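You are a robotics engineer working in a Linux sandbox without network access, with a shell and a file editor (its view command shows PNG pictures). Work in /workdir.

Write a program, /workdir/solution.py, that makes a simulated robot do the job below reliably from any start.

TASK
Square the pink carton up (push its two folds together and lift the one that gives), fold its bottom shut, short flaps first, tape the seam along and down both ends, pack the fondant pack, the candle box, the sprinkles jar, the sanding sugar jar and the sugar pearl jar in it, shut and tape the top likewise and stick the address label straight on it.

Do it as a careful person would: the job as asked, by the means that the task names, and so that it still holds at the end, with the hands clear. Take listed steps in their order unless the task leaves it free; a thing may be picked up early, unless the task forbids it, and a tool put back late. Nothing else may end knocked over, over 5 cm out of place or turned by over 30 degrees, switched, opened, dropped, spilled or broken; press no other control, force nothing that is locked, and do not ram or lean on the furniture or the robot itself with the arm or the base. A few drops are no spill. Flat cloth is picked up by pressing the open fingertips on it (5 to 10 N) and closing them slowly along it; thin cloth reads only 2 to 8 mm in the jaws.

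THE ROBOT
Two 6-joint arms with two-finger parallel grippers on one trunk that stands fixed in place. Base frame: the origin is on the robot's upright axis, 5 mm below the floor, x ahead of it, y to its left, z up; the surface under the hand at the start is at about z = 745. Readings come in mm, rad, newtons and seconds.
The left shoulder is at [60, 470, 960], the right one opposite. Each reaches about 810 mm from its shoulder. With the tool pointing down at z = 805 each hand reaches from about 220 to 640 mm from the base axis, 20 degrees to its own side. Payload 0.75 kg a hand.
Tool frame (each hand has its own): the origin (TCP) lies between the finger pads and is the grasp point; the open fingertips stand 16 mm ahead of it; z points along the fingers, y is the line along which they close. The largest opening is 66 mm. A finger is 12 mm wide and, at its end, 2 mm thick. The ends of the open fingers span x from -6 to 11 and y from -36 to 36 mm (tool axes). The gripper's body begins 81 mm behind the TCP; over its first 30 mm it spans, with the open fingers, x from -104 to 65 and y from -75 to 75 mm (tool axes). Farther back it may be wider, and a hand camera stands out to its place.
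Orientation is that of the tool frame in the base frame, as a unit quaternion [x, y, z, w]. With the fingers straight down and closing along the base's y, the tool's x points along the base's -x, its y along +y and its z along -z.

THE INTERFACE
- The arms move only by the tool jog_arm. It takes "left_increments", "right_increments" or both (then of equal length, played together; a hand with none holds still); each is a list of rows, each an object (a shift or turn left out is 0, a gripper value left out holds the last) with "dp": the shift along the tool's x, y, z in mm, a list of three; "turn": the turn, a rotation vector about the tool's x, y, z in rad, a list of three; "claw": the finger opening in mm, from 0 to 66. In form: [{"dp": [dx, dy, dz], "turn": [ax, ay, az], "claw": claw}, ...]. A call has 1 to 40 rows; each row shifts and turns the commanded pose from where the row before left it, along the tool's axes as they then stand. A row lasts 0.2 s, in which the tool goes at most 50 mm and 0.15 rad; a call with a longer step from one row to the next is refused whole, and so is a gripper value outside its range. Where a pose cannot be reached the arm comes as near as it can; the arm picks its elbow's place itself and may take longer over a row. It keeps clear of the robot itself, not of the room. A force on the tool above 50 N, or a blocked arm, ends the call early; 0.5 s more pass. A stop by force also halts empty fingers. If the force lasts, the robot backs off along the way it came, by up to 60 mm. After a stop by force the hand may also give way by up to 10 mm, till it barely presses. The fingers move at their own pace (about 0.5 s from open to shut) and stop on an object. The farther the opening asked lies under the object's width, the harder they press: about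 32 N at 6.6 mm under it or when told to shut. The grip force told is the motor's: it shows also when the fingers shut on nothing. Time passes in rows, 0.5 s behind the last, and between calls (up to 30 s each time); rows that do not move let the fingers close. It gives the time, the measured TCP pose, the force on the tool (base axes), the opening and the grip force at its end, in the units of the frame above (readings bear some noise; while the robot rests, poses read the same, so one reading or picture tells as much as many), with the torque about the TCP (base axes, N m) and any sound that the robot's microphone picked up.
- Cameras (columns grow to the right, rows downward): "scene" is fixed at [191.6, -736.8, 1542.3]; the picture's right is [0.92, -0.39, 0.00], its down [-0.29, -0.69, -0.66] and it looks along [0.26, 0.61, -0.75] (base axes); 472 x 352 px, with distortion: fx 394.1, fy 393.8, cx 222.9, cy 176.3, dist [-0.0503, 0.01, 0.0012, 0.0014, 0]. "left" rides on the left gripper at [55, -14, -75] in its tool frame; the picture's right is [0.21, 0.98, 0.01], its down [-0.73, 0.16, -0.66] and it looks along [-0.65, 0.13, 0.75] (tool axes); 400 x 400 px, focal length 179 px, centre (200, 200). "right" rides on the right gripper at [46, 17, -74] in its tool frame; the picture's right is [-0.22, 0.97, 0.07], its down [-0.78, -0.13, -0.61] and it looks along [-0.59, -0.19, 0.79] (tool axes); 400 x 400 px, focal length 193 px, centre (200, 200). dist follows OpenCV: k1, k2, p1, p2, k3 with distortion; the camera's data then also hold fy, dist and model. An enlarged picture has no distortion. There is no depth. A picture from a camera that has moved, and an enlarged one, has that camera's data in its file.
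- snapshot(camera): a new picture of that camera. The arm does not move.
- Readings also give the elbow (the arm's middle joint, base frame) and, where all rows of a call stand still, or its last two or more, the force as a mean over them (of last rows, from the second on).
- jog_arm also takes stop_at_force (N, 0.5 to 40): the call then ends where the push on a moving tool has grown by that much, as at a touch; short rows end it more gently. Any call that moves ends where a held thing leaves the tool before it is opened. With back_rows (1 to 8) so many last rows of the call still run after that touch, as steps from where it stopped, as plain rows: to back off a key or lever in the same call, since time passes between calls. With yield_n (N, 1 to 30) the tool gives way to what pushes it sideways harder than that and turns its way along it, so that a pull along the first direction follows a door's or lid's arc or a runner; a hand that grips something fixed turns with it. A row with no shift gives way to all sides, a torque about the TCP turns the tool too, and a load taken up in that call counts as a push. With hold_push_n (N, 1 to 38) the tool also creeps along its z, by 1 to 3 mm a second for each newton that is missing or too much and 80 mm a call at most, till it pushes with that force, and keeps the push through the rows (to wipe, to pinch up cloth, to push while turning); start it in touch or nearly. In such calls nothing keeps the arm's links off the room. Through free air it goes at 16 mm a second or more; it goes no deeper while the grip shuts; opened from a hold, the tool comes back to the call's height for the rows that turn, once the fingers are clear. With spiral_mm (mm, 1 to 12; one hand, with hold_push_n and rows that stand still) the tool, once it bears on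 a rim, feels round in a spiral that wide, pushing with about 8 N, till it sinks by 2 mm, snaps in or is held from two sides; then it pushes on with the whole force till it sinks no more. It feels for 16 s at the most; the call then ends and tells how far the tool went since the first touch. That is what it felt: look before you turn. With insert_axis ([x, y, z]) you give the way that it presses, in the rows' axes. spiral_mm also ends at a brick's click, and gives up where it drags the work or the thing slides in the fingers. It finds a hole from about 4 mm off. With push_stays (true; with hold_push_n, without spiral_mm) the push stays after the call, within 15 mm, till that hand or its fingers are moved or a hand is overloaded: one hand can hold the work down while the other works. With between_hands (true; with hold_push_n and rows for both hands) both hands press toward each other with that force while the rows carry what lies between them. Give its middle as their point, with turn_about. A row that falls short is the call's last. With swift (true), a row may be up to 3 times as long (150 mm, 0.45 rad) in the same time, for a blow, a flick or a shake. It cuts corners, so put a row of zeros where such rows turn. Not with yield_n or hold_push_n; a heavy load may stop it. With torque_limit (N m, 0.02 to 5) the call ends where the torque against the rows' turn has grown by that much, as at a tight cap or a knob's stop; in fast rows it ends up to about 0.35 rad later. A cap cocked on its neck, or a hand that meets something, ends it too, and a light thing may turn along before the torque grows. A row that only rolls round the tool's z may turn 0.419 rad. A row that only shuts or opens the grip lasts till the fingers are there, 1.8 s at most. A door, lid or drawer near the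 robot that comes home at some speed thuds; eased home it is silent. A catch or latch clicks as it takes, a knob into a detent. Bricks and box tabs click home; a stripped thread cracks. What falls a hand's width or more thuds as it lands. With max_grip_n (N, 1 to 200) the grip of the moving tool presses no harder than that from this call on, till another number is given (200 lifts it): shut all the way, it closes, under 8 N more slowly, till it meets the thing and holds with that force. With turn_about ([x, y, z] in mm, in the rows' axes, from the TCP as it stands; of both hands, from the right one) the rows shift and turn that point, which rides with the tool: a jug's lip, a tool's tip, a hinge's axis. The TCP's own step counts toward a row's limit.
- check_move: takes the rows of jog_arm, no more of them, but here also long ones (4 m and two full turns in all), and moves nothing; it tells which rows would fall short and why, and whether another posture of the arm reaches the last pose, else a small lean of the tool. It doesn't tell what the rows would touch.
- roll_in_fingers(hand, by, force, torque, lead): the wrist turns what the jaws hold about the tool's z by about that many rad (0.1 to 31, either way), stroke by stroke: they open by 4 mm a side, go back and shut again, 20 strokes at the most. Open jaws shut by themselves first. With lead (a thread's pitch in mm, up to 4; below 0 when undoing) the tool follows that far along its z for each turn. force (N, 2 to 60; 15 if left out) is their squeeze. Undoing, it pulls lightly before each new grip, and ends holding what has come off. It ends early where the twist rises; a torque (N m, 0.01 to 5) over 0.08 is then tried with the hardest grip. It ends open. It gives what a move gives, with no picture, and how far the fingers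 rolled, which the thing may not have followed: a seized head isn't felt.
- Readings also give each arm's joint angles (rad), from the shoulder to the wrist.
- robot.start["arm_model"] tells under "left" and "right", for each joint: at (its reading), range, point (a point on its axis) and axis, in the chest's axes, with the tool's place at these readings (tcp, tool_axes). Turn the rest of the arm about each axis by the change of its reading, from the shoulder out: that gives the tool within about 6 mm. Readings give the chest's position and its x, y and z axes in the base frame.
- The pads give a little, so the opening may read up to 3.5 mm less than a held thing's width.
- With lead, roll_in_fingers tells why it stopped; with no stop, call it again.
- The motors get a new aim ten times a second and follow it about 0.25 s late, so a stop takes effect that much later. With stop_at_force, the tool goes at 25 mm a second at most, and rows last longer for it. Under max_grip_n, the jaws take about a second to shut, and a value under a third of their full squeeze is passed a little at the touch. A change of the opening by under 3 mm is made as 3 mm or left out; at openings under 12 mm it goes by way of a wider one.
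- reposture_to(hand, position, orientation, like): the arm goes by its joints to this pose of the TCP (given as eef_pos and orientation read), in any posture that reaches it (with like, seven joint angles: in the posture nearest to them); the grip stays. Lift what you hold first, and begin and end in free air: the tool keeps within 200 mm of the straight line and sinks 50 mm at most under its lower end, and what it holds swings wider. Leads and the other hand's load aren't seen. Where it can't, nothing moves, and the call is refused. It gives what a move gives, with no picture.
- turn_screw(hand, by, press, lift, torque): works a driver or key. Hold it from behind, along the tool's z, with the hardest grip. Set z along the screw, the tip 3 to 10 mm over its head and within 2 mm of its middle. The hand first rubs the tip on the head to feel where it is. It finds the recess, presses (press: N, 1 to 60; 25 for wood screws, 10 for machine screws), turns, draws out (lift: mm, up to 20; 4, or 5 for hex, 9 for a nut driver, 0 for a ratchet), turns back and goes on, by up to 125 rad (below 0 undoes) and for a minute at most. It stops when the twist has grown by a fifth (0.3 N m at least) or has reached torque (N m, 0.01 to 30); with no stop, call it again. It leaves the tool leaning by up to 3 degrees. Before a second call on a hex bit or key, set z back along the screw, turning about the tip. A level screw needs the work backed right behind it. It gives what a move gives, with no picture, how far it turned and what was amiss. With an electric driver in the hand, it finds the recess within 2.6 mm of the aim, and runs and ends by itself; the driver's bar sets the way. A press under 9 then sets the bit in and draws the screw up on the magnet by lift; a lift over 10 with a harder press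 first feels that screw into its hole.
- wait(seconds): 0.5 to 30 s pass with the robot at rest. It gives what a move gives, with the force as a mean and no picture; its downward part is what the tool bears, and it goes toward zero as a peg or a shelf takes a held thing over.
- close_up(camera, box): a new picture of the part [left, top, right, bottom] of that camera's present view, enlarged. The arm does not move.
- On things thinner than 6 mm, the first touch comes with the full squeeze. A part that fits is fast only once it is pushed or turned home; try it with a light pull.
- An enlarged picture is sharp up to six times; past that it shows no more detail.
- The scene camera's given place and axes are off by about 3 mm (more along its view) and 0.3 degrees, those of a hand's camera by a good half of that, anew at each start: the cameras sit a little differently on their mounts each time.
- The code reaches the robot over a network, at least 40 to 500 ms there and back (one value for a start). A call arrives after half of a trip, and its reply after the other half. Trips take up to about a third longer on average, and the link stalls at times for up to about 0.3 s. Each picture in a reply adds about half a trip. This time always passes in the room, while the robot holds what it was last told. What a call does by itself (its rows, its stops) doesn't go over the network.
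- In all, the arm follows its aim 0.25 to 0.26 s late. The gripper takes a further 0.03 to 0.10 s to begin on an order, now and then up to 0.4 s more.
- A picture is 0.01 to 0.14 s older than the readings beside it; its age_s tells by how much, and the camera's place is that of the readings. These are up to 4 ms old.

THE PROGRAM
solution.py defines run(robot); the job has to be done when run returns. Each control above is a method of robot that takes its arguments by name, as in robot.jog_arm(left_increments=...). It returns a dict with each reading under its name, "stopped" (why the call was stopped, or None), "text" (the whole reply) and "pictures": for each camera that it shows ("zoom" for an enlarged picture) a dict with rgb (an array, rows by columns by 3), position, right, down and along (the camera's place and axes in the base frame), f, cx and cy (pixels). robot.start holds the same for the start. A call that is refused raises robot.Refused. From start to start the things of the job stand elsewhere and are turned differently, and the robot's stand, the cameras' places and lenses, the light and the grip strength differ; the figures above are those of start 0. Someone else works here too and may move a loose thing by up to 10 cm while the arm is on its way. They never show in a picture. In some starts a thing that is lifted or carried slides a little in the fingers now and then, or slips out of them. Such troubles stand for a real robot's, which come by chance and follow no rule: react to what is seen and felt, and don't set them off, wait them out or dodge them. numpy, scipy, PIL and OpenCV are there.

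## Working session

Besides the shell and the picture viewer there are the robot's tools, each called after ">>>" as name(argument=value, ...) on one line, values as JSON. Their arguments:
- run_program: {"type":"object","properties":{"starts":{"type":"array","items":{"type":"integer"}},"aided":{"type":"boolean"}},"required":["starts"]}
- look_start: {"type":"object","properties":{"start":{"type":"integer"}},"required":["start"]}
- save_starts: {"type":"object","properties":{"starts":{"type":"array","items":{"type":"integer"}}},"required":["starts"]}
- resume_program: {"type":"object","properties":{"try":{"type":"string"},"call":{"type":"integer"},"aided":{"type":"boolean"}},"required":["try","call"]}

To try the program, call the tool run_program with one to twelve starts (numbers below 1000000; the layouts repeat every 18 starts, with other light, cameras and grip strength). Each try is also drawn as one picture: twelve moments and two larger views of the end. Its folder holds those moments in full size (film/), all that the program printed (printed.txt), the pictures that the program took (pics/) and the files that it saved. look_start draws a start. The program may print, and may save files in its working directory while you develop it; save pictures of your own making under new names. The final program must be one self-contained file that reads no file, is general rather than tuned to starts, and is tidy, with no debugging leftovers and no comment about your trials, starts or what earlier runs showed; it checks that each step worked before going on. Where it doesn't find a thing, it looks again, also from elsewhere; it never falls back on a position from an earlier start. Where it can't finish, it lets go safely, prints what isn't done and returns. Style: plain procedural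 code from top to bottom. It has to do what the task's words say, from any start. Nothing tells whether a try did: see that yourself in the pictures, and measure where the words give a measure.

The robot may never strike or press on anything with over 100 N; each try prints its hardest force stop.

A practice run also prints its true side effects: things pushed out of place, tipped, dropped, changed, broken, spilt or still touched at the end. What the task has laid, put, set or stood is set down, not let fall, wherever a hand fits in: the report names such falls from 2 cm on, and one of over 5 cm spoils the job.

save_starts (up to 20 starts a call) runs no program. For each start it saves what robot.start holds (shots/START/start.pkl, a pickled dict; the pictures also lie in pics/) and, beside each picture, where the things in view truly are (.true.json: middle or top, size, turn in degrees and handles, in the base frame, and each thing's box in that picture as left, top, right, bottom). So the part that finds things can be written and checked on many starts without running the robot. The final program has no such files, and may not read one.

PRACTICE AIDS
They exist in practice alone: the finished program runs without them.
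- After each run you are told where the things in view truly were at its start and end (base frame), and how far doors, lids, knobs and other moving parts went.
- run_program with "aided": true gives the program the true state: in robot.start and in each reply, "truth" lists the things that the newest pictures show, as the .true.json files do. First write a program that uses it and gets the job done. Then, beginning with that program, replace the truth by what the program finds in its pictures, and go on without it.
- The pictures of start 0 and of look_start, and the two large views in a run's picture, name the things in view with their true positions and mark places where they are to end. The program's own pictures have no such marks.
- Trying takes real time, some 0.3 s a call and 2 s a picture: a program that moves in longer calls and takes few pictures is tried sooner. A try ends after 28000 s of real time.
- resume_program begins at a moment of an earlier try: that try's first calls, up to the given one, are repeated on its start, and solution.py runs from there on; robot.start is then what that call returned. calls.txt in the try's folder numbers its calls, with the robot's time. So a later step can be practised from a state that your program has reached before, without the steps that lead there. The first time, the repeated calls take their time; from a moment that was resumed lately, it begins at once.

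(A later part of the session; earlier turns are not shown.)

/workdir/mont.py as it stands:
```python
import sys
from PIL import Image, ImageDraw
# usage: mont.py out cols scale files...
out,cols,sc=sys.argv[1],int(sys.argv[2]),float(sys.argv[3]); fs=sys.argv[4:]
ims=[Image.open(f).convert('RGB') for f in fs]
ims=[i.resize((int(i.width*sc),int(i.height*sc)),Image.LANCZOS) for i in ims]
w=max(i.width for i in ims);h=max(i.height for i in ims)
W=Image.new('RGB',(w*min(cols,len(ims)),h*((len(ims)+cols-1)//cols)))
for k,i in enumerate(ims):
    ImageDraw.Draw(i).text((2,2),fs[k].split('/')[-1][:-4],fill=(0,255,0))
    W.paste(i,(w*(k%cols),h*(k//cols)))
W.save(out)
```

View /workdir/tmp/a.png

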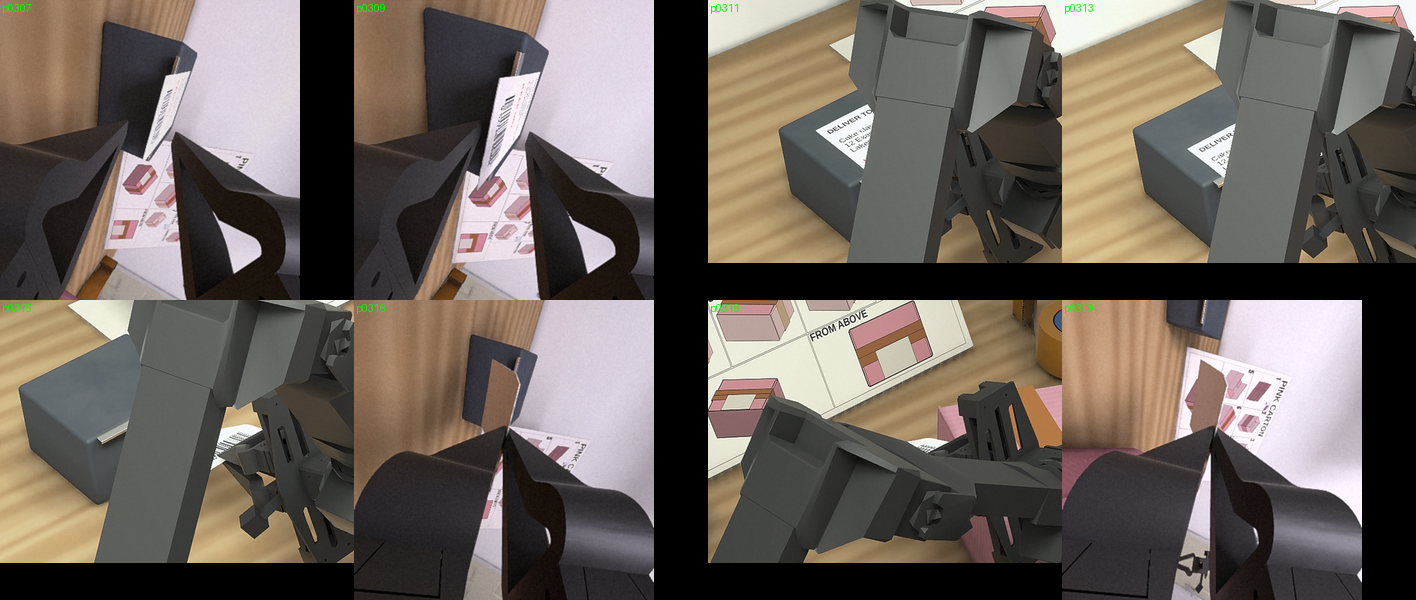

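```bash
cd /workdir && cat src/base.py && cat mk.sh show.sh
```

```text
import re

import cv2
import numpy as np
from scipy.optimize import least_squares
from scipy.spatial.transform import Rotation

HANDS = ("left", "right")
SIDE = {"left": 1.0, "right": -1.0}
UP = np.array([0.0, 0.0, 1.0])
TIP = 16.0              # the fingertips stand this far ahead of the TCP

S = {}                  # what is known so far: the robot, its last reading, the commanded poses, the things


class Failed(Exception):
    """A step did not work and could not be put right."""


# ---------------------------------------------------------------- geometry

def vec(*v):
    return np.array(v, float)


def unit(v):
    return np.asarray(v, float) / np.linalg.norm(v)


def heading(deg):
    return vec(np.cos(np.radians(deg)), np.sin(np.radians(deg)), 0)


def bearing(v):
    return np.degrees(np.arctan2(v[1], v[0]))


def wrap(deg, period=360.0):
    return (deg + period / 2) % period - period / 2


def spin(axis, deg):
    return Rotation.from_rotvec(unit(axis) * np.radians(deg)).as_matrix()


def rotvec(R):
    return Rotation.from_matrix(R).as_rotvec()


def rotmat(v):
    return Rotation.from_rotvec(v).as_matrix()


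def aim(z, y=None, x=None):
    """Tool axes with the fingers along z, and the tool's y or x as near as can be to the one given."""
    z = unit(z)
    y = unit(np.cross(z, x)) if y is None else unit(y - z * np.dot(y, z))
    return np.column_stack([np.cross(y, z), y, z])


# ---------------------------------------------------------------- the arms

UPPER_ARM, FOREARM, HAND = 305.85, 300.0, 199.7
ELBOW_SET = np.arctan2(59.55, 300.0)
LOW = vec(-3.054, -1.815, 0.035, -3.054, -1.832, -3.054)
HIGH = vec(3.054, 1.221, 3.106, 3.054, 2.199, 3.054)
STIFFNESS = vec(50, 230, 230, 65, 45, 10)       # of the joints, N m for each radian
FRICTION = vec(4, 12, 12, 4, 3, 8) / 1000       # so many radians a joint stays behind its motor's aim
SAG = vec(15, 30, 35, 60, 60, 60) / 1000        # and at most so many it gives way under the weight
LONGEST_LEAD = 75.0     # the robot drops a command that lies farther than this from the tool
STATE = ("aim", "lead", "push", "sense")
MIRROR = np.diag([1.0, -1.0, 1.0])
TOOL_AT_ZERO = np.array([[0.0, 0, 1], [0, 1, 0], [-1, 0, 0]])


def about(i, rad):
    c, s = np.cos(rad), np.sin(rad)
    R = np.eye(3)
    j, k = (i + 1) % 3, (i + 2) % 3
    R[j, j], R[j, k], R[k, j], R[k, k] = c, -s, s, c
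    return R


def arm_points(hand, q):
    """Elbow, wrist, TCP and tool axes at the six joint angles q."""
    R = about(2, q[0]) @ about(1, q[1])
    elbow = vec(60, -470, 960) + R @ vec(59.55, 0, 300)
    R = R @ about(1, q[2] - np.pi / 2)
    wrist = elbow + FOREARM * R[:, 0]
    R = R @ about(0, q[3]) @ about(1, q[4]) @ about(0, q[5])
    M = MIRROR if hand == "left" else np.eye(3)
    return M @ elbow, M @ wrist, M @ (wrist + HAND * R[:, 0]), M @ R @ TOOL_AT_ZERO @ M


def joints_for(hand, p, R, near):
    """The joint angles nearest to `near` for a pose, whatever their range; None beyond the arm's length."""
    if hand == "left":
        p, R = MIRROR @ p, MIRROR @ R @ MIRROR
    w = p - HAND * R[:, 2] - vec(60, -470, 960)
    out, far = np.hypot(w[0], w[1]), np.linalg.norm(w)
    if not 120 < far < UPPER_ARM + FOREARM - 1:
        return None
    lift = np.arccos((UPPER_ARM ** 2 + far ** 2 - FOREARM ** 2) / (2 * UPPER_ARM * far))
    bend = np.arccos((far ** 2 - UPPER_ARM ** 2 - FOREARM ** 2) / (2 * UPPER_ARM * FOREARM))
    q = [np.arctan2(w[1], w[0]), np.arctan2(out, w[2]) - lift - ELBOW_SET, bend + ELBOW_SET]
    W = (about(2, q[0]) @ about(1, q[1] + q[2] - np.pi / 2)).T @ R @ TOOL_AT_ZERO.T
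    ways = []
    for s in (1, -1):
        way = vec(*q, np.arctan2(s * W[1, 0], -s * W[2, 0]), s * np.arccos(np.clip(W[0, 0], -1, 1)),
                  np.arctan2(s * W[0, 1], s * W[0, 2]))
        ways.append(near + wrap(way - near, 2 * np.pi))
    return min(ways, key=lambda way: np.abs(way - near).sum())


def joint_room(q):
    return -1.0 if q is None else min((q - LOW).min(), (HIGH - q).min())


def jacobian(hand, q):
    """Metres and radians at the TCP for each radian of each joint."""
    p, R = arm_points(hand, q)[2:]
    columns = []
    for nudge in 1e-5 * np.eye(6):
        p1, R1 = arm_points(hand, q + nudge)[2:]
        columns.append(np.r_[(p1 - p) / 1000, rotvec(R1 @ R.T)] / 1e-5)
    return np.column_stack(columns)


def read_pose(hand):
    r = S["reading"]
    return np.array(r[hand + "_eef_pos"], float), Rotation.from_quat(r[hand + "_orientation"]).as_matrix()


def joints(hand):
    """The true joint angles: those read, put right by the offsets found in the calibration."""
    q = np.delete(np.array(S["reading"][hand + "_joint angles"], float), 2)
    finer = joints_for(hand, *read_pose(hand), q)
    return (q if finer is None or np.abs(finer - q).max() > 0.03 else finer) + S["offset"][hand]


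def pose(hand):
    return arm_points(hand, joints(hand))[2:]


def force(hand):
    return np.array(S["reading"][hand + "_wrist_force"], float)


def moment(hand):
    return np.array(S["reading"][hand + "_moment"], float)


def opening(hand):
    return S["reading"][hand + "_gripper_width"]


def aimed(hand):
    return arm_points(hand, S["aim"][hand])[2:]


def way(p=None, R=None, claw=None, push=None, q=None):
    """A way point: reached along a line, or with all joints turning evenly if they are given.

    `push` is the force that the hand is to press with there, with or without a torque about the TCP."""
    return dict(p=p, R=R, claw=claw, push=None if push is None else np.r_[push, 0, 0, 0][:6], q=q)


def leg(hand, q0, point, speed, turn, rows=None):
    """The joint angles from q0 to a way point, one row apart."""
    p0, R0 = arm_points(hand, q0)[2:]
    if point["q"] is not None:
        change = point["q"] - q0
        rates = [jacobian(hand, q0 + t * change) @ change for t in np.linspace(0, 1, 5)]
        need = max(max(np.linalg.norm(r[:3]) * 5000 / speed, np.linalg.norm(r[3:]) / turn) for r in rates)
        rows = rows or int(max(need, np.abs(change).max() / 0.2)) + 1
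        return [q0 + change * k / rows for k in range(1, rows + 1)]
    shift = np.zeros(3) if point["p"] is None else point["p"] - p0
    twist = np.zeros(3) if point["R"] is None else rotvec(R0.T @ point["R"])
    rows = rows or int(max(np.linalg.norm(shift) * 5 / speed, np.linalg.norm(twist) / turn)) + 1
    out = [q0]
    for k in range(1, rows + 1):
        out.append(joints_for(hand, p0 + shift * k / rows, R0 @ rotmat(twist * k / rows), out[-1]))
        if joint_room(out[-1]) < 0:
            raise Failed(f"the {hand} arm does not reach {np.round(p0 + shift * k / rows)}")
    return out[1:]


def ordered(hand, q, lead):
    """The pose to command so that the motors aim `lead` beyond the true joint angles q."""
    return arm_points(hand, np.clip(q + lead - S["offset"][hand], LOW + 0.01, HIGH - 0.01))[2:]


def lead_for(hand, q, push):
    """How far the motors must aim beyond the joint angles q for the hand to press with that force and torque."""
    J = jacobian(hand, q)
    lead = J.T @ push / STIFFNESS
    return lead / max(1.0, 1000 * np.linalg.norm(J[:3] @ lead) / (0.65 * LONGEST_LEAD))


def strain(hand):
    return np.linalg.norm(S["command"][hand][0] - read_pose(hand)[0])


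def state_of(hand):
    return np.array([S[key][hand] for key in STATE])


def plan_rows(paths, speed, turn):
    """For each hand its rows, the hands in time with each other.

    A row holds the joint angles, the motors' lead, the part of it that is a push, the way that each joint last
    turned (its friction acts against that), and the opening."""
    plan = {hand: [(state_of(hand), None)] for hand in paths}
    for i in range(max(len(path) for path in paths.values())):
        points = {hand: path[min(i, len(path) - 1)] for hand, path in paths.items()}
        rows = max(len(leg(hand, plan[hand][-1][0][0], point, speed, turn)) for hand, point in points.items())
        for hand, point in points.items():
            q0, _, push0, sense = plan[hand][-1][0]
            steps = leg(hand, q0, point, speed, turn, rows)
            push1 = 0 if point["push"] is None else lead_for(hand, steps[-1], point["push"])
            for k, (before, q) in enumerate(zip([q0] + steps, steps)):
                sense = np.clip(sense + (q - before) / 0.003, -1, 1)
                push = push0 + (push1 - push0) * (k + 1) / rows
                plan[hand].append((np.array([q, S["trim"][hand] + FRICTION * sense + push, push, sense]), point["claw"]))
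    return {hand: rows[1:] for hand, rows in plan.items()}


def short_rows(plan):
    """The same plan, with rows that are too long for the robot split up."""
    fine, last = {hand: [] for hand in plan}, {hand: state_of(hand) for hand in plan}
    for rows in zip(*plan.values()):
        parts = 1
        for hand, (state, _) in zip(plan, rows):
            (p0, R0), (p1, R1) = ordered(hand, *last[hand][:2]), ordered(hand, *state[:2])
            parts = max(parts, 1 + int(max(np.linalg.norm(p1 - p0) / 45, np.linalg.norm(rotvec(R0.T @ R1)) / 0.135,
                                           np.abs(state[0] - last[hand][0]).max() / 0.25)))
        for hand, (state, claw) in zip(plan, rows):
            fine[hand] += [(last[hand] + (state - last[hand]) * (k + 1) / parts, claw) for k in range(parts)]
            last[hand] = state
    return fine


def play(plan, options):
    """Send planned rows to the robot. Gives why they were stopped, or None, and the commanded poses on the way."""
    orders, passed = {}, {}
    for hand, rows in plan.items():
        passed[hand] = [S["command"][hand]] + [ordered(hand, *state[:2]) for state, _ in rows]
        orders[hand + "_increments"] = [
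            {"dp": (R0.T @ (p1 - p0)).tolist(), "turn": rotvec(R0.T @ R1).tolist(),
             **({} if claw is None else {"claw": float(claw)})}
            for (p0, R0), (p1, R1), (_, claw) in zip(passed[hand], passed[hand][1:], rows)]
    S["reading"] = S["robot"].jog_arm(**orders, **options)
    return S["reading"]["stopped"] or ("out of reach" if "out of reach" in S["reading"]["text"] else None), passed


def move(left=None, right=None, speed=150, turn=0.12, loose=True, **options):
    """Take the hands through way points. Gives why the move was stopped, or None.

    With `loose`, the move goes on when something that lay between the fingers leaves them."""
    paths = {hand: [path] if isinstance(path, dict) else path for hand, path in zip(HANDS, (left, right)) if path}
    plan, restarts = plan_rows(paths, speed, turn), 0
    while any(plan.values()):
        plan = short_rows(plan)
        part = {hand: rows[:40] for hand, rows in plan.items()}
        stopped, passed = play(part, options)
        if stopped and loose and "left the tool" in stopped and restarts < 12:
            restarts += 1
            row = re.search(r"row (\d+)", stopped)
            count = len(next(iter(plan.values())))
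            done = min(int(row[1]) if row else 40, 40, count - 1)
            plan = {hand: plan.get(hand, [(state_of(hand), None)] * count)[done:] for hand in HANDS}
            for hand in HANDS:
                take_stock(hand)
        elif stopped:
            for hand in part if "row's line" in stopped else HANDS:
                take_stock(hand, passed[hand] if "row's line" in stopped else None)
            return stopped
        else:
            for hand, rows in part.items():
                S["command"][hand] = passed[hand][-1]
                for key, value in zip(STATE, rows[-1][0]):
                    S[key][hand] = value
            plan = {hand: rows[40:] for hand, rows in plan.items()}
            for hand in HANDS if max(map(strain, HANDS)) > LONGEST_LEAD else ():
                take_stock(hand)
    return None


def travel(left=None, right=None, speed=200, turn=0.12):
    """Move through free air, and learn from where the hands come to rest how much the joints sag there."""
    stopped = move(left, right, speed, turn)
    if stopped:
        raise Failed("a hand was stopped on its way: " + stopped)
    for hand, path in zip(HANDS, (left, right)):
        if path and strain(hand) > 35 and np.linalg.norm(force(hand)) < 12:
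            goal = way(q=S["aim"][hand])
            take_stock(hand)
            move(**{hand: goal})
        if path:
            short = S["aim"][hand] - joints(hand)
            S["trim"][hand] = np.clip(S["trim"][hand] + 0.8 * short, -SAG, SAG)
            S["aim"][hand], S["lead"][hand] = joints(hand), S["lead"][hand] + short


def take_stock(hand, line=None):
    """Note where a stop has left the commanded pose: on the rows' line as far as the tool got, or else at the tool."""
    p, R = read_pose(hand)
    places = [] if line else [(p, R)]
    for (p0, R0), (p1, R1) in zip(line, line[1:]) if line else []:
        t = np.clip(np.dot(p - p0, p1 - p0) / max(np.dot(p1 - p0, p1 - p0), 1e-9), 0, 1)
        places.append((p0 + t * (p1 - p0), R0 @ rotmat(t * rotvec(R0.T @ R1))))
    S["command"][hand] = min(places, key=lambda place: np.linalg.norm(place[0] - p))
    q = joints_for(hand, *S["command"][hand], joints(hand) - S["offset"][hand])
    S["aim"][hand] = joints(hand)
    S["lead"][hand] = np.zeros(6) if q is None else q + S["offset"][hand] - joints(hand)
    S["push"][hand], S["sense"][hand] = np.zeros(6), np.zeros(6)


def posture(hand, *path):
    """Joint angles for the first way point, from which the arm gets through the others within its range."""
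    steps = [joints_for(hand, path[0]["p"], path[0]["R"], vec(0, 0, 1.5, 0, 1.5, 0))]
    if steps[0] is not None and steps[0][4] < 0:
        steps[0] = wrap(steps[0] * vec(1, 1, 1, 1, -1, 1) + np.pi * vec(0, 0, 0, 1, 0, 1), 2 * np.pi)
    if joint_room(steps[0]) < 0:
        raise Failed(f"the {hand} arm does not reach {np.round(path[0]['p'])}")
    for point in path[1:]:
        steps += leg(hand, steps[-1], point, 150, 0.12)
    return steps[0]


def onto(hand, *path):
    """A way point that takes the arm by its joints to the beginning of a path."""
    return way(q=posture(hand, *path), claw=path[0]["claw"])


def begin(robot):
    S.update(robot=robot, reading=robot.start, command={})
    for key in STATE + ("trim", "offset"):
        S[key] = {hand: np.zeros(6) for hand in HANDS}
    for hand in HANDS:
        take_stock(hand)
#!/bin/bash
# usage: mk.sh parts... < experiment
cd /workdir; cat > tmp/exp.py; (for p in "$@"; do cat src/$p.py; done; cat src/dev.py tmp/exp.py; cat <<'F'

_run=run
def run(robot):
    import traceback
    try: _run(robot)
    except Exception as e:
        log('EXC',repr(e)[:300],[(f.name,f.lineno) for f in traceback.extract_tb(e.__traceback__)][1:],traceback.extract_tb(e.__traceback__)[1].line[:80])
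F
) > solution.py; python3 -m py_compile solution.py
#!/bin/bash
# usage: show.sh cols scale [glob]
cd /workdir; d=${D:-$(ls -d runs/* | tail -1)}; echo $d; grep -v "^MARK" $d/log.txt | sed 's/[a-z]bf=90 //g; s/[br]w=[0-9]* //g; s/ inside:[^N]*None//' | cut -c1-${W:-200}; grep "^MARK" $d/log.txt | awk '{printf "%s=%s ",$2,$4}'; tail -5 $d/printed.txt | cut -c1-300; python3 mont.py tmp/a.png ${1:-3} ${2:-1} $d/${3:-p0*.png} 2>/dev/null || python3 -c "from PIL import Image; Image.new(\"RGB\",(8,8)).save(\"tmp/a.png\")"
```

```bash
cd /workdir && cat src/flaps.py src/tape.py
```

```text
# ---------------------------------------------------------------- the flaps

def flap_hinge(box, flap):
    """The way out of the carton at an upper flap, the way along its hinge, the hinge's middle and its length."""
    C, a, m = box
    return {"near": (-a, m, C - 111.5 * a - 3.5 * UP, 146), "far": (a, m, C + 111.5 * a - 3.5 * UP, 146),
            "left": (m, a, C + 76.5 * m, 220), "right": (-m, a, C - 76.5 * m, 220)}[flap]


def on_flap(box, flap, angle, radius, R, along=0.0, face=1, press=0.0, claw=0, finger=0):
    """A way point with the fingertips on a flap that is folded in by `angle`, on its outer (1) or inner (-1) face.

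    `along` is the place along the hinge, ahead or to the left; `finger` picks one fingertip of an open hand."""
    out, side, hinge, _ = flap_hinge(box, flap)
    s, c = np.sin(np.radians(angle)), np.cos(np.radians(angle))
    normal = face * (c * out + s * UP)
    tip = hinge + along * side + radius * (c * UP - s * out) + 3 * normal
    return way(tip - R @ vec(0, finger * (claw / 2 + 1), TIP), R, claw, -press * normal)


def raised(point, by):
    return dict(point, p=point["p"] + (by * UP if np.isscalar(by) else by), push=None)


def slant(direction, pitch):
    return unit(direction) * np.cos(np.radians(pitch)) - UP * np.sin(np.radians(pitch))


def set_carton(place, yaw):
    C, a, m = see_carton()
    R, p, by = aim(0.3 * a - UP, x=-a), C - 76.5 * m + 55 * UP, yaw - bearing(a)
    swing = [way(C + (vec(*place, C[2]) - C) * t + spin(UP, by * t) @ (p - C), spin(UP, by * t) @ R) for t in np.linspace(0, 1, 6)]
    travel(right=onto("right", way(p + 60 * UP, R, 50), *swing))
    move(right=[way(p, R), way(claw=0), way()] + swing + [way(), way(claw=40), way(), raised(swing[-1], 70)], speed=80, turn=0.08)


def splay(kind, most):
    box = C, a, m = see_carton()
    arcs = {}
    for hand, flap in zip(HANDS, kind):
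        R = aim(-UP - (m - 0.4 * a if hand == "left" else -0.6 * m), x=-UP)
        arcs[hand] = [on_flap(box, flap, angle, radius, R, face=-1, press=press) for angle, radius, press in
                      ((40, 70, 0), (10, 55, 1), (-0.3 * most, 48, 3), (-0.6 * most, 48, 4), (-0.8 * most, 48, 5), (-most, 48, 6), (-0.5 * most, 52, 0))]
    travel(**{hand: [onto(hand, raised(arc[0], 45), *arc), arc[0]] for hand, arc in arcs.items()})
    move(**{hand: arc[1:] + [raised(arc[-1], 70)] for hand, arc in arcs.items()}, speed=70)


def erect():
    box = C, a, m = see_carton()
    arcs = {}
    for hand in HANDS:
        R = aim(-SIDE[hand] * m - 0.45 * UP, x=-UP)
        arcs[hand] = [on_flap(box, hand, angle, radius, R, press=press, claw=50) for angle, radius, press in
                      ((-75, 100, 0), (-55, 55, 1), (-25, 55, 3), (6, 55, 4), (-40, 60, 0))]
    travel(**{hand: [onto(hand, raised(arc[0], 90), *arc), arc[0]] for hand, arc in arcs.items()})
    move(**{hand: arc[1:] + [raised(arc[-1], 130)] for hand, arc in arcs.items()}, speed=70)


def short_flaps(start):
    box = C, a, m = S["box"] = see_carton()
    fork = spin(slant(a, 30), 15) @ aim(slant(a, 30), x=-UP)
    steps = ((start - 25, 65 - start / 2, 0), (start, 55, 1), (0, 48, 2), (25, 48, 3), (50, 48, 3), (75, 48, 4), (97, 48, 8))
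    near = [on_flap(box, "near", angle, radius, fork, 35, 1, press, 66, -1) for angle, radius, press in steps]
    far = [on_flap(box, "far", angle, radius, aim(np.interp(angle, (-40, 50), (0.7, 0.25)) * m - UP, x=m), 35, 1, press)
           for angle, radius, press in steps]
    travel(left=[onto("left", raised(near[0], 70), *near), near[0]], right=[onto("right", raised(far[0], 70), *far), far[0]])
    rep(); peek(C, 240)
    move(left=near[1:], right=far[1:], speed=60)
    rep(); peek(C, 240); mark('short')
    poke = aim(0.15 * m - UP, x=m)
    move(right=[raised(far[-2], 0), raised(far[-3], 8), raised(on_flap(box, "far", 50, 48, poke, -10), 8)]
         + [on_flap(box, "far", angle, 48, poke, -10, 1, press) for angle, press in ((75, 3), (97, 8))], speed=80)
    rep(); peek(C, 240)
    move(left=[on_flap(box, "near", 97, 47, spin(slant(a, 30), roll) @ aim(slant(a, 30), x=-UP), 30, 1, 10, claw, -1)
               for roll, claw in ((50, 66), (80, 54))], speed=40)
    rep(); peek(C, 240); mark('fork')


def long_flaps():
    box = C, a, m = S["box"]
    arc = [on_flap(box, "right", angle, radius, aim(slant(m, np.interp(angle, (0, 90), (30, 60))), x=-a), -40, 1, press) for angle, radius, press in
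           ((-35, 65, 0), (0, 55, 2), (25, 55, 4), (50, 55, 6), (70, 55, 8), (90, 55, 16))]
    travel(right=[way(aimed("right")[0] + 110 * UP), onto("right", raised(arc[0], 70), *arc), arc[0]])
    peek(C, 240)
    move(right=arc[1:], speed=60)
    rep(); peek(C, 240); mark('right')
    p, R = aimed("left")
    move(left=[way(p + 5 * UP, claw=66), way(p - 80 * a + 15 * UP)], speed=60)
    rep(); peek(C, 240); mark('out')


def hold_seam():
    box = C, a, m = see_carton()
    R = aim(slant(spin(UP, -30) @ a, 42), x=-UP)
    arc = [on_flap(box, "left", angle, radius, R, 30, 1, press, 66, 1) for angle, radius, press in
           ((-25, 65, 0), (15, 52, 1), (45, 48, 3), (70, 47, 6), (90, 47, 24))]
    travel(left=[way(aimed("left")[0] + 90 * UP + 20 * m), onto("left", raised(arc[0], 30), *arc), arc[0]])
    move(left=arc[1:], speed=60)
    rep('hold'); peek(C, 240)
    travel(right=[way(aimed("right")[0] + 40 * UP - 40 * m), way(aimed("right")[0] + 80 * UP - 160 * m)])


# ---------------------------------------------------------------- the tape gun

GUN_TILT = spin(vec(0, 1, 0), 20)
ROLLER = vec(-183, -33.5, -8) @ GUN_TILT           # in the tool frame
GUN_AXES = GUN_TILT.T @ np.diag([-1.0, 1, -1])


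def gun_ways(lift):
    """Way points that roll the gun, which lies on its side, up onto its roller."""
    handle, u = S["gun"]
    v, ways = np.cross(UP, u), []
    R, p, foot = aim(-UP, x=-u) @ GUN_TILT, handle + 45 * u - 6 * UP, handle + 232 * u - 40 * v - 29 * UP
    for t in np.linspace(0, 1, 5):
        Q = spin(UP, -50 * t) @ spin(v, 20 * t) @ spin(u, 70 * t)
        ways.append(way(vec(p[0] - 100 * t, p[1], S["table"] + (Q @ (p - foot))[2] + lift * t), Q @ R))
    return ways


def take_gun():
    ways = gun_ways(0)
    travel(right=onto("right", dict(raised(ways[0], 100), claw=45), *ways))
    move(right=[ways[0], way(claw=0), way()], speed=80, max_grip_n=200)
    rep('gun', 'right')
    move(right=ways[1:] + [raised(ways[-1], 170)], speed=100)


def return_gun():
    ways = gun_ways(12)[::-1]
    travel(right=onto("right", raised(ways[0], 170), *ways))
    move(right=ways + [way(claw=45), way(), raised(ways[-1], 120)], speed=100)


def roll_tape():
    box = C, a, m = see_carton()

    def gun(s, z, lean, ahead=0, up=0):
        R, push = spin(m, -lean) @ np.column_stack([-UP, a, -m]) @ GUN_AXES.T, ahead * a + up * UP
        return way(C + s * a + z * UP - R @ ROLLER, R, push=np.r_[push, np.cross(R @ ROLLER / 1000, push)])

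    far = [gun(150, -62, -15), gun(125, -62, -15, -3), gun(125, -62, -15, -3), gun(125, 0, -15, -2, 2), gun(120, 24, -8, -1, 2), gun(90, 22, 0, -1),
           gun(85, 14, 0, -1, -6), gun(75, 14, 0, -1, -8)]
    near = [gun(-95, 14, 10, -1, -8), gun(-112, 15, 20, -1, -2), gun(-138, 14, 35, -1), gun(-142, 0, 52, -1), gun(-135, -18, 59, 0, -1),
            gun(-125, -24, 59, 2, -1), gun(-125, -32, 59, 2, -2), gun(-125, -48, 54, 2, -2)]
    cut = [gun(-126, -48, 42, 2, -2), gun(-130, -48, 30, 2, -2), gun(-180, -20, 30), gun(-190, 60, 0)]
    travel(right=[onto("right", raised(far[0], 30 * UP - 130 * m), *far, *near, *cut), far[0]])
    rp = lambda P=C: (rep(), peek(P, 240), 'blue tape gun' in TR and gunrep(C, a, m))
    rp(C + 100 * a + 50 * UP); mark('pre')
    move(right=far[1:], speed=40); rp(C + 50 * a + 50 * UP)
    R = aim(slant(heading(-90), 52), x=a)
    anchor = on_flap(box, "left", 90, 18, R, -30, 1, 16)
    travel(left=[way(aimed("left")[0] + 40 * UP - 20 * a), way(aimed("left")[0] + 50 * UP - 40 * a + 80 * m), onto("left", raised(anchor, 40 * UP + 20 * m), anchor)])
    move(left=[raised(anchor, 10), anchor], speed=60); rp(); mark('anchor')
    log(move(right=near, speed=50)); rp(C - 100 * a)
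    log(move(right=cut, speed=50)); rp(C - 100 * a)
    travel(left=raised(anchor, 70 * UP + 100 * m), right=raised(cut[-1], 50 * a - 150 * m)); mark('cut')
```

```bash
cd /workdir && cat src/dev.py && cat dry.py && cat src/goods.py
```

```text
# ================================================================ practice harness
import json, pickle, copy, os, time as _time
np.set_printoptions(precision=1,suppress=True,linewidth=200)
_LOG=open('log.txt','a')
def log(*a):
    print(*a,file=_LOG); _LOG.flush()
TR={}
class Dev:
    def __init__(s,robot,n=0):
        s.r=robot; s.n=n; s.start=robot.start; s.Refused=robot.Refused; s.take(robot.start); s.rec=open('rec.pkl','ab')
    def take(s,r):
        if r.get('truth'):
            for t in r['truth']: t['n']=s.n; TR[t['name'].replace('pink carton ','')]=t
    def __getattr__(s,name):
        f=getattr(s.r,name)
        def g(**k):
            r=f(**k); s.n+=1; s.take(r)
            d={a:b for a,b in r.items() if a not in('pictures',)}
            d['pics']={c:{a:b for a,b in p.items() if a!='rgb'} for c,p in r.get('pictures',{}).items()}
            for c,p in r.get('pictures',{}).items():
                cv2.imwrite(f'p{s.n:04d}.png',p['rgb'][:,:,::-1])
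            pickle.dump((s.n,name,{a:b for a,b in k.items() if 'incre' not in a},d,copy.deepcopy({k:S.get(k) for k in('command','trim')+STATE})),s.rec); s.rec.flush()
            extra=[l for l in r.get('text','').split('\n') if l and not l.startswith(('time','left_','right_','chest','left joints','right joints','stops so far'))]
            if extra and name not in('snapshot','close_up'): log(f'  [{s.n}]',' | '.join(extra)[:260])
            return r
        return g
def mark(tag):
    n=S['robot'].n
    pickle.dump((n,{k:v for k,v in S.items() if k!='robot'},TR),open(f'state_{tag}.pkl','wb'))
    log('MARK',tag,'call',n,'t',S['reading']['time'],_time.strftime('%H:%M:%S'))
def dev_begin(robot,run=None,tag=None):
    if run is None:
        begin(Dev(robot)); return
    import glob
    n,st,tr=pickle.load(open(glob.glob(f'/workdir/runs/{run:03d}_*/state_{tag}.pkl')[0],'rb'))
    TR.update(tr); S.update(st); S['robot']=Dev(robot,n)
    for k in STATE: S.setdefault(k,{h:np.zeros(6) for h in HANDS})
    if 'left_eef_pos' in robot.start: S['reading']=robot.start
def rep(tag='',hands=HANDS):
    s=f"[{S['robot'].n}] {tag} t={S['reading']['time']}"
    for h in ([hands] if isinstance(hands,str) else hands):
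        s+=f" | {h[0]} p{pose(h)[0].astype(int)} e{(pose(h)[0]-aimed(h)[0]).round().astype(int)} F{force(h).astype(int)} M{(10*moment(h)).round().astype(int)} w{opening(h)}"
    log(s)
def _proj(c,P):
    d=np.asarray(P,float)-c['position']; z=d@c['along']
    return np.array([c['cx']+c['f']*(d@c['right'])/z,c['cy']+c['f']*(d@c['down'])/z]),c['f']/z
def peek(P,half=220,tag=''):
    if 'devcam' not in S: S['devcam']={k:v for k,v in S['robot'].snapshot(camera='scene')['pictures']['scene'].items() if k!='rgb'}
    (u,v),k=_proj(S['devcam'],P); w=min(half*k,235); h=w*0.745
    u=np.clip(u,w,472-w); v=np.clip(v,h,352-h)
    S['robot'].close_up(camera='scene',box=[int(u-w),int(v-h),int(u+w),int(v+h)])
    tell(tag)
def tell(tag=''):
    n=S['robot'].n
    s=' '.join(f"{''.join(w[0] for w in k.split())}={t['now']:.0f}" for k,t in sorted(TR.items(),key=lambda e:e[0].split()[::-1]) if 'now' in t and t['n']==n)
    for k in ('pink carton','inside','blue tape gun'):
        t=TR.get(k)
        if t and t['n']==n: s+=f" {k[-6:]}:{np.array(t.get('centre',t.get('top'))).astype(int)} y{t['yaw']:.0f} t{t.get('tilt')}"
    log(f'[{n}] {tag} TRUE',s)
def dev_at(robot,run,n,tag):
    """resume at call n (a picture call, or one followed by another call) of a run"""
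    import glob
    dev_begin(robot,run,tag); S['robot'].n=n
    for t in TR.values(): t['n']=min(t['n'],n-1)
    with open(glob.glob(f'/workdir/runs/{run:03d}_*/rec.pkl')[0],'rb') as f:
        while True:
            r=pickle.load(f)
            if r[0]<=n and 'left_eef_pos' in r[3]: S['reading']=r[3]
            if r[0]==n+1: S.update(r[4]); break

OFF6={'left':np.radians([-1,.8,-.7,2.4,.7,-3.7]),'right':np.radians([-1.5,1.4,-1.5,2.7,2.9,4.7])}
def adopt(off=OFF6):
    S['offset']=off; S['aim']={h:joints_for(h,*S['command'][h],joints(h))+off[h] for h in HANDS}; S['lead']={h:np.zeros(6) for h in HANDS}; S['trim']={h:np.zeros(6) for h in HANDS}
def true_carton():
    """origin = centre of the front wall's inner face; axes a,b,n; wall angle"""
    n0=max(t['n'] for k,t in TR.items() if 'flap' in k or 'wall' in k); ts={k:t for k,t in TR.items() if t['n']==n0}
    th=next((t['now'] if k!='back wall' else 180-t['now'] for k,t in ts.items() if 'wall' in k),None)
    if th is None: th=TR['left wall']['now']
    d=vec(np.cos(np.radians(th)),0,np.sin(np.radians(th))); A=[];B=[]
    mid={'front':vec(0,0,0),'back':150*d,'left':vec(-110,0,0)+75*d,'right':vec(110,0,0)+75*d}; nn=vec(d[2],0,-d[0]); o={'front':-UP,'back':UP,'left':-nn,'right':nn}
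    for k,t in ts.items():
        w=k.split()
        if w[-1]=='wall': A.append(mid[w[0]]+1.5*o[w[0]]); B.append(t['centre'])
        if k=='pink carton': A.append(-1.5*UP); B.append(t['centre'])
        if w[-1]=='flap': A.append(mid[w[0]]+1.5*o[w[0]]+vec(0,(1 if w[1]=='top' else -1)*(47 if w[0] in HANDS else 50.5),0)); B.append(t['pivot'])
    A=np.array(A);B=np.array(B); R=Rotation.align_vectors(B-B.mean(0),A-A.mean(0))[0].as_matrix()
    return B.mean(0)-R@A.mean(0),R,th
def frame(end=-1):
    """middle of the long flaps' hinges at the upper end, seam direction (pointing right or ahead), and the direction across"""
    O,F,th=true_carton(); a=unit(F[:,0]*vec(1,1,0)); a*=np.sign(a@vec(1,-1,0))
    return O+F@vec(75*np.cos(np.radians(th)),50.5*np.sign(F[2,1]),75*np.sin(np.radians(th))),a,np.cross(UP,a)
def truth0(st):
    return {t['name'].replace('pink carton ',''):t for c in ('scene','left','right') for t in json.load(open(f'/workdir/shots/{st%18}/pics/000_{c}.true.json'))['things']}
def true_gun():
    """roller middle and gun axes in the right tool's frame"""
    g=TR['blue tape gun']; p,R=pose('right'); H=vec(*g['handles'][0]); G0=R@spin(vec(0,1,0),-10)@np.diag([-1.,1,-1])
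    def f(r):
        G=rotmat(r)@G0
        return np.r_[H+G@vec(92.9,16.6,0)-g['centre'],wrap(bearing(G[:,0])-g['yaw'])*np.hypot(*G[:2,0]),np.degrees(np.arccos(G[2,2]))-g['tilt'],.5*(np.abs(G[2])@g['size']-np.diff(g['foot_top_z'])),r]
    G=rotmat(least_squares(f,vec(.01,.01,0)).x)@G0
    return R.T@(H+G@vec(232,-33.5,0)-p),R.T@G
def gunrep(C,a,m):
    P,G=true_gun(); p,R=pose('right'); log('   roller',np.array([a,m,UP])@(p+R@P-C),'in hand',P,np.degrees(rotvec(G@np.diag([-1.,1,-1]))))
def see_carton():
    peek(S.get('near',vec(410,-170,840)),260); C,a,m=frame(); S['near']=C
    return C,a,m
NAMES={'fondant pack':'fondant pack','candle box':'candle box','sprinkles jar':'red jar','sanding sugar jar':'blue jar','sugar pearl jar':'white jar','label feeder':'feeder'}
def see_goods(first=False):
    S['robot'].snapshot(camera='scene')
    if os.getcwd()=='/tmp/dry' and not first: return
    for k,name in NAMES.items():
        if k in TR and (first or (name in S['things'] and TR[k]['n']==S['robot'].n)):
            t=TR[k]; S['things'].setdefault(name,{}).update(block(t['centre'],spin(UP,t['yaw']),t['size'],'jar' in k))
"""dry.py run call : play solution.py on an ideal robot from that moment (truth frozen)"""
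import sys,os,runpy,copy,shutil
sys.path.insert(0,'/workdir')
from tools import *
run,call=int(sys.argv[1]),int(sys.argv[2])
if call:
    R=recs(run); tr={}; pics={}
    rd=next((R[n][3] for n in sorted(R,key=lambda n:(n>call,abs(n-call))) if 'left_eef_pos' in R[n][3]))
    last=next((R[n][3] for n in sorted(R,key=lambda n:(n>call+1,abs(n-call))) if R[n][3].get('truth')),{})
else: rd=start(run); last={'truth':[dict(t) for t in truth(run).values()]}; rd['truth']=last['truth']
P=start(6)['pictures']
class Fake:
    class Refused(Exception): pass
    def __init__(s): s.start=copy.deepcopy(rd); s.r=copy.deepcopy(rd); s.r.pop('pictures',None); s.r.pop('truth',None)
    def jog_arm(s,**k):
        G=g['run'].__globals__; s.r=dict(s.r,stopped=None,text='')
        for h in HANDS:
            p,Rm=G['S']['command'][h]; q=np.delete(np.array(s.r[h+'_joint angles']),2)
            for row in k.get(h+'_increments',[]):
                if np.linalg.norm(row['dp'])>50 or np.linalg.norm(row['turn'])>.15: raise s.Refused(str(row))
                p=p+Rm@row['dp']; Rm=Rm@rotmat(row['turn']); q=joints_for(h,p,Rm,q)
                if 'claw' in row: s.r[h+'_gripper_width']=row['claw']
            s.r[h+'_eef_pos']=p; s.r[h+'_orientation']=Rotation.from_matrix(Rm).as_quat(); s.r[h+'_joint angles']=np.insert(q,2,0)
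        return s.r
    def wait(s,**k): return s.r
    def snapshot(s,camera,**k): return dict(pictures={camera:P[camera]},truth=copy.deepcopy(last.get('truth')))
    def close_up(s,camera,**k): return dict(pictures={'zoom':P[camera]},truth=copy.deepcopy(last.get('truth')))
shutil.rmtree('/tmp/dry',ignore_errors=True); os.makedirs('/tmp/dry'); os.chdir('/tmp/dry')
g=runpy.run_path('/workdir/solution.py'); g['run'](Fake())
L=open('log.txt').read().split('\n'); print('\n'.join(L if len(sys.argv)>3 else [l for l in L if l.startswith('EXC')]) or 'dry ok')


# ---------------------------------------------------------------- room for the hands

def block(centre, axes, size, round=False):
    return dict(centre=np.array(centre, float), axes=axes, size=np.array(size, float), round=round)


def gap(points, blocks):
    """The least distance from the points to the blocks, below zero inside one."""
    least = 1000.0
    for b in blocks:
        local = np.abs((points - b["centre"]) @ b["axes"])
        if b["round"]:
            local[:, 0], local[:, 1] = np.hypot(local[:, 0], local[:, 1]), 0
        out = local - b["size"] / 2
        least = min(least, (np.linalg.norm(np.maximum(out, 0), axis=1) + np.minimum(out.max(1), 0)).min())
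    return least


def lattice(*spans):
    return np.stack(np.meshgrid(*[np.linspace(*span) for span in spans]), -1).reshape(-1, len(spans))


def hand_points(p, R, claw):
    u, v, t = lattice((-1, 1, 3), (-1, 1, 2), (0, 1, 7)).T
    return p + np.vstack([np.column_stack([u * (7 + 23 * t), v * (claw / 2 + 3 + 22 * t), TIP - 97 * t]),
                          lattice((-25, 25, 2), (-75, 75, 9), (-111, -81, 3)),
                          lattice((40, 65, 2), (-30, 30, 4), (-100, -70, 3)),
                          lattice((-111, -60, 4), (-21, 21, 3), (-140, -96, 3)),
                          lattice((-35, 35, 3), (-35, 35, 3), (-200, -120, 4))]) @ R.T


def carton_blocks(box, folds):
    """The carton's body and its upper flaps, which are folded in by the angles given."""
    C, a, m = box
    height = C[2] - S["table"]
    blocks = [block(C - height / 2 * UP, np.column_stack([a, m, UP]), (226, 156, height))]
    for flap, angle in folds.items():
        out, side, hinge, length = flap_hinge(box, flap)
        ray = spin(np.cross(out, UP), angle) @ UP
        blocks.append(block(hinge + 37.5 * ray, np.column_stack([side, ray, np.cross(side, ray)]), (length, 75, 12)))
    return blocks


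def stretch(hand, p, R):
    return np.linalg.norm(p - HAND * R[:, 2] - vec(60, 470 * SIDE[hand], 960))


def reaches(hand, *path, most=592):
    try:
        return max(stretch(hand, w["p"], w["R"]) for w in path) < most and joint_room(posture(hand, *path)) > 0.1
    except Failed:
        return False


def obstacles(but=None):
    return [b for name, b in S["things"].items() if name != but] + S["carton blocks"]


# ---------------------------------------------------------------- the goods

GRIP_FORCE = {"fondant pack": 5, "candle box": 6, "red jar": 15, "blue jar": 15, "white jar": 15}
PLACES = {"fondant pack": (0, -8), "candle box": (0, -8), "red jar": (64, -34), "blue jar": (64, 36), "white jar": (-64, 0)}


def grip_point(thing):
    return thing["centre"] + (thing["size"][2] / 2 - (5 if thing["round"] else 1)) * UP


def best_grip(hand, name, tilts):
    """The clearest way for a hand to take a thing from above, as its merit and the tool's axes."""
    thing, others, grips = S["things"][name], obstacles(name), [(-1000, None)]
    p = grip_point(thing)
    for yaw in range(0, 360, 15 if thing["round"] else 180):
        for tilt in tilts:
            R = aim(-UP, x=spin(UP, yaw) @ thing["axes"][:, 0]) @ spin(vec(0, 1, 0), tilt)
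            if reaches(hand, way(p - 80 * R[:, 2], R), way(p, R), way(p + 60 * UP, R)):
                room = gap(np.vstack([hand_points(p - back * R[:, 2], R, 66) for back in (0, 30, 60)]), others)
                grips.append((min(room, 25) - 0.15 * abs(tilt) - 0.2 * max(stretch(hand, p, R) - 570, 0)
                              - abs(posture(hand, way(p, R))[5]), R))
    return max(grips, key=lambda grip: grip[0])


def aloft(hand, p, R, height):
    """A way point above p, drawn in toward the shoulder as far as the arm needs."""
    p, inward = vec(p[0], p[1], max(p[2], S["table"] + height)), unit(vec(60 - p[0], 470 * SIDE[hand] - p[1], 0))
    while stretch(hand, p, R) > 585:
        p = p + 5 * inward
    return way(p, R)


def pick(hand, name, R):
    p = grip_point(S["things"][name])
    over = way(p - 80 * R[:, 2], R, 66)
    travel(**{hand: [aloft(hand, *aimed(hand), 210), onto(hand, dict(aloft(hand, over["p"], R, 210), claw=66), over), over]})
    move(**{hand: [way(p), way()]}, speed=90)
    move(**{hand: [way(claw=0)] + [way()] * 4}, max_grip_n=GRIP_FORCE[name])
    rep('grip', hand)


def put(hand, name, p, R, height):
    width = opening(hand)
    here = aimed(hand)
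    travel(**{hand: [way(here[0] + 50 * UP), aloft(hand, *here, height), onto(hand, aloft(hand, p, R, height), way(p + 50 * UP, R)), way(p + 50 * UP)]})
    move(**{hand: [way(p - UP), way()]}, speed=60)
    rep('put', hand)
    move(**{hand: [way(claw=min(width + 10, 66)), way(), way(p - 50 * R[:, 2]), aloft(hand, p - 50 * R[:, 2], R, 210)]}, speed=120, max_grip_n=200)


def shift(hand, name, R, spots):
    """Take a thing to the clearest of the spots on the table; a box is laid across."""
    thing, others, ways = S["things"][name], obstacles(name), []
    body = lattice((-0.5, 0.5, 4), (-0.5, 0.5, 3), (0, 0.5, 2)) * thing["size"] @ thing["axes"].T
    for spot, merit in spots:
        centre = vec(spot[0], spot[1], thing["centre"][2])
        p = grip_point(dict(thing, centre=centre))
        for yaw in range(0, 360, 30 if thing["round"] else 180):
            Q = spin(UP, yaw + 75 - bearing(thing["axes"][:, 0]))
            if reaches(hand, way(p - 50 * Q @ R[:, 2], Q @ R), way(p + 50 * UP, Q @ R), way(p, Q @ R)):
                room = gap(np.vstack([centre + body @ Q.T] + [hand_points(p + up * UP, Q @ R, 60) for up in (0, 40)]), others)
                ways.append((min(room, 25) + merit - abs(posture(hand, way(p, Q @ R))[5]), centre, p, Q))
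    merit, centre, p, Q = max(ways, key=lambda w: w[0])
    log('shift', name, merit, centre)
    pick(hand, name, R)
    put(hand, name, p, Q @ R, thing["size"][2] + 95)
    thing.update(centre=centre, axes=Q @ thing["axes"])


def pack():
    floor = 6
    for name in GRIP_FORCE:
        box = C, a, m = see_carton()
        S["carton blocks"] = carton_blocks(box, {"left": -53, "right": -53, "near": -40, "far": -40})
        thing = S["things"][name]
        if best_grip("right", name, (0,))[0] < 8:
            spots = [C + s * a + d * m for s, d in lattice((-185, -140, 4), (165, 195, 3))]
            spots = [(spot, -0.5 * max(np.hypot(spot[0] - 60, spot[1] + 470) - 570, 0)) for spot in spots if spot[0] > S["edge"] + 30]
            shift("left", name, best_grip("left", name, (0, -20, 20, -35, 35))[1], spots)
            travel(left=onto("left", way(vec(330, 270, S["table"] + 230), aimed("left")[1])))
            see_goods()
        merit, R = best_grip("right", name, (0,))
        log(name, merit)
        pick("right", name, R)
        p = C + PLACES[name][0] * a + PLACES[name][1] * m
        p[2] = grip_point(thing)[2] + (6 if thing["round"] else floor)
        put("right", name, p, aim(-UP, x=-m), thing["size"][2] + 180)
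        floor += thing["size"][2]
        del S["things"][name]
        mark(name.split()[0])
```

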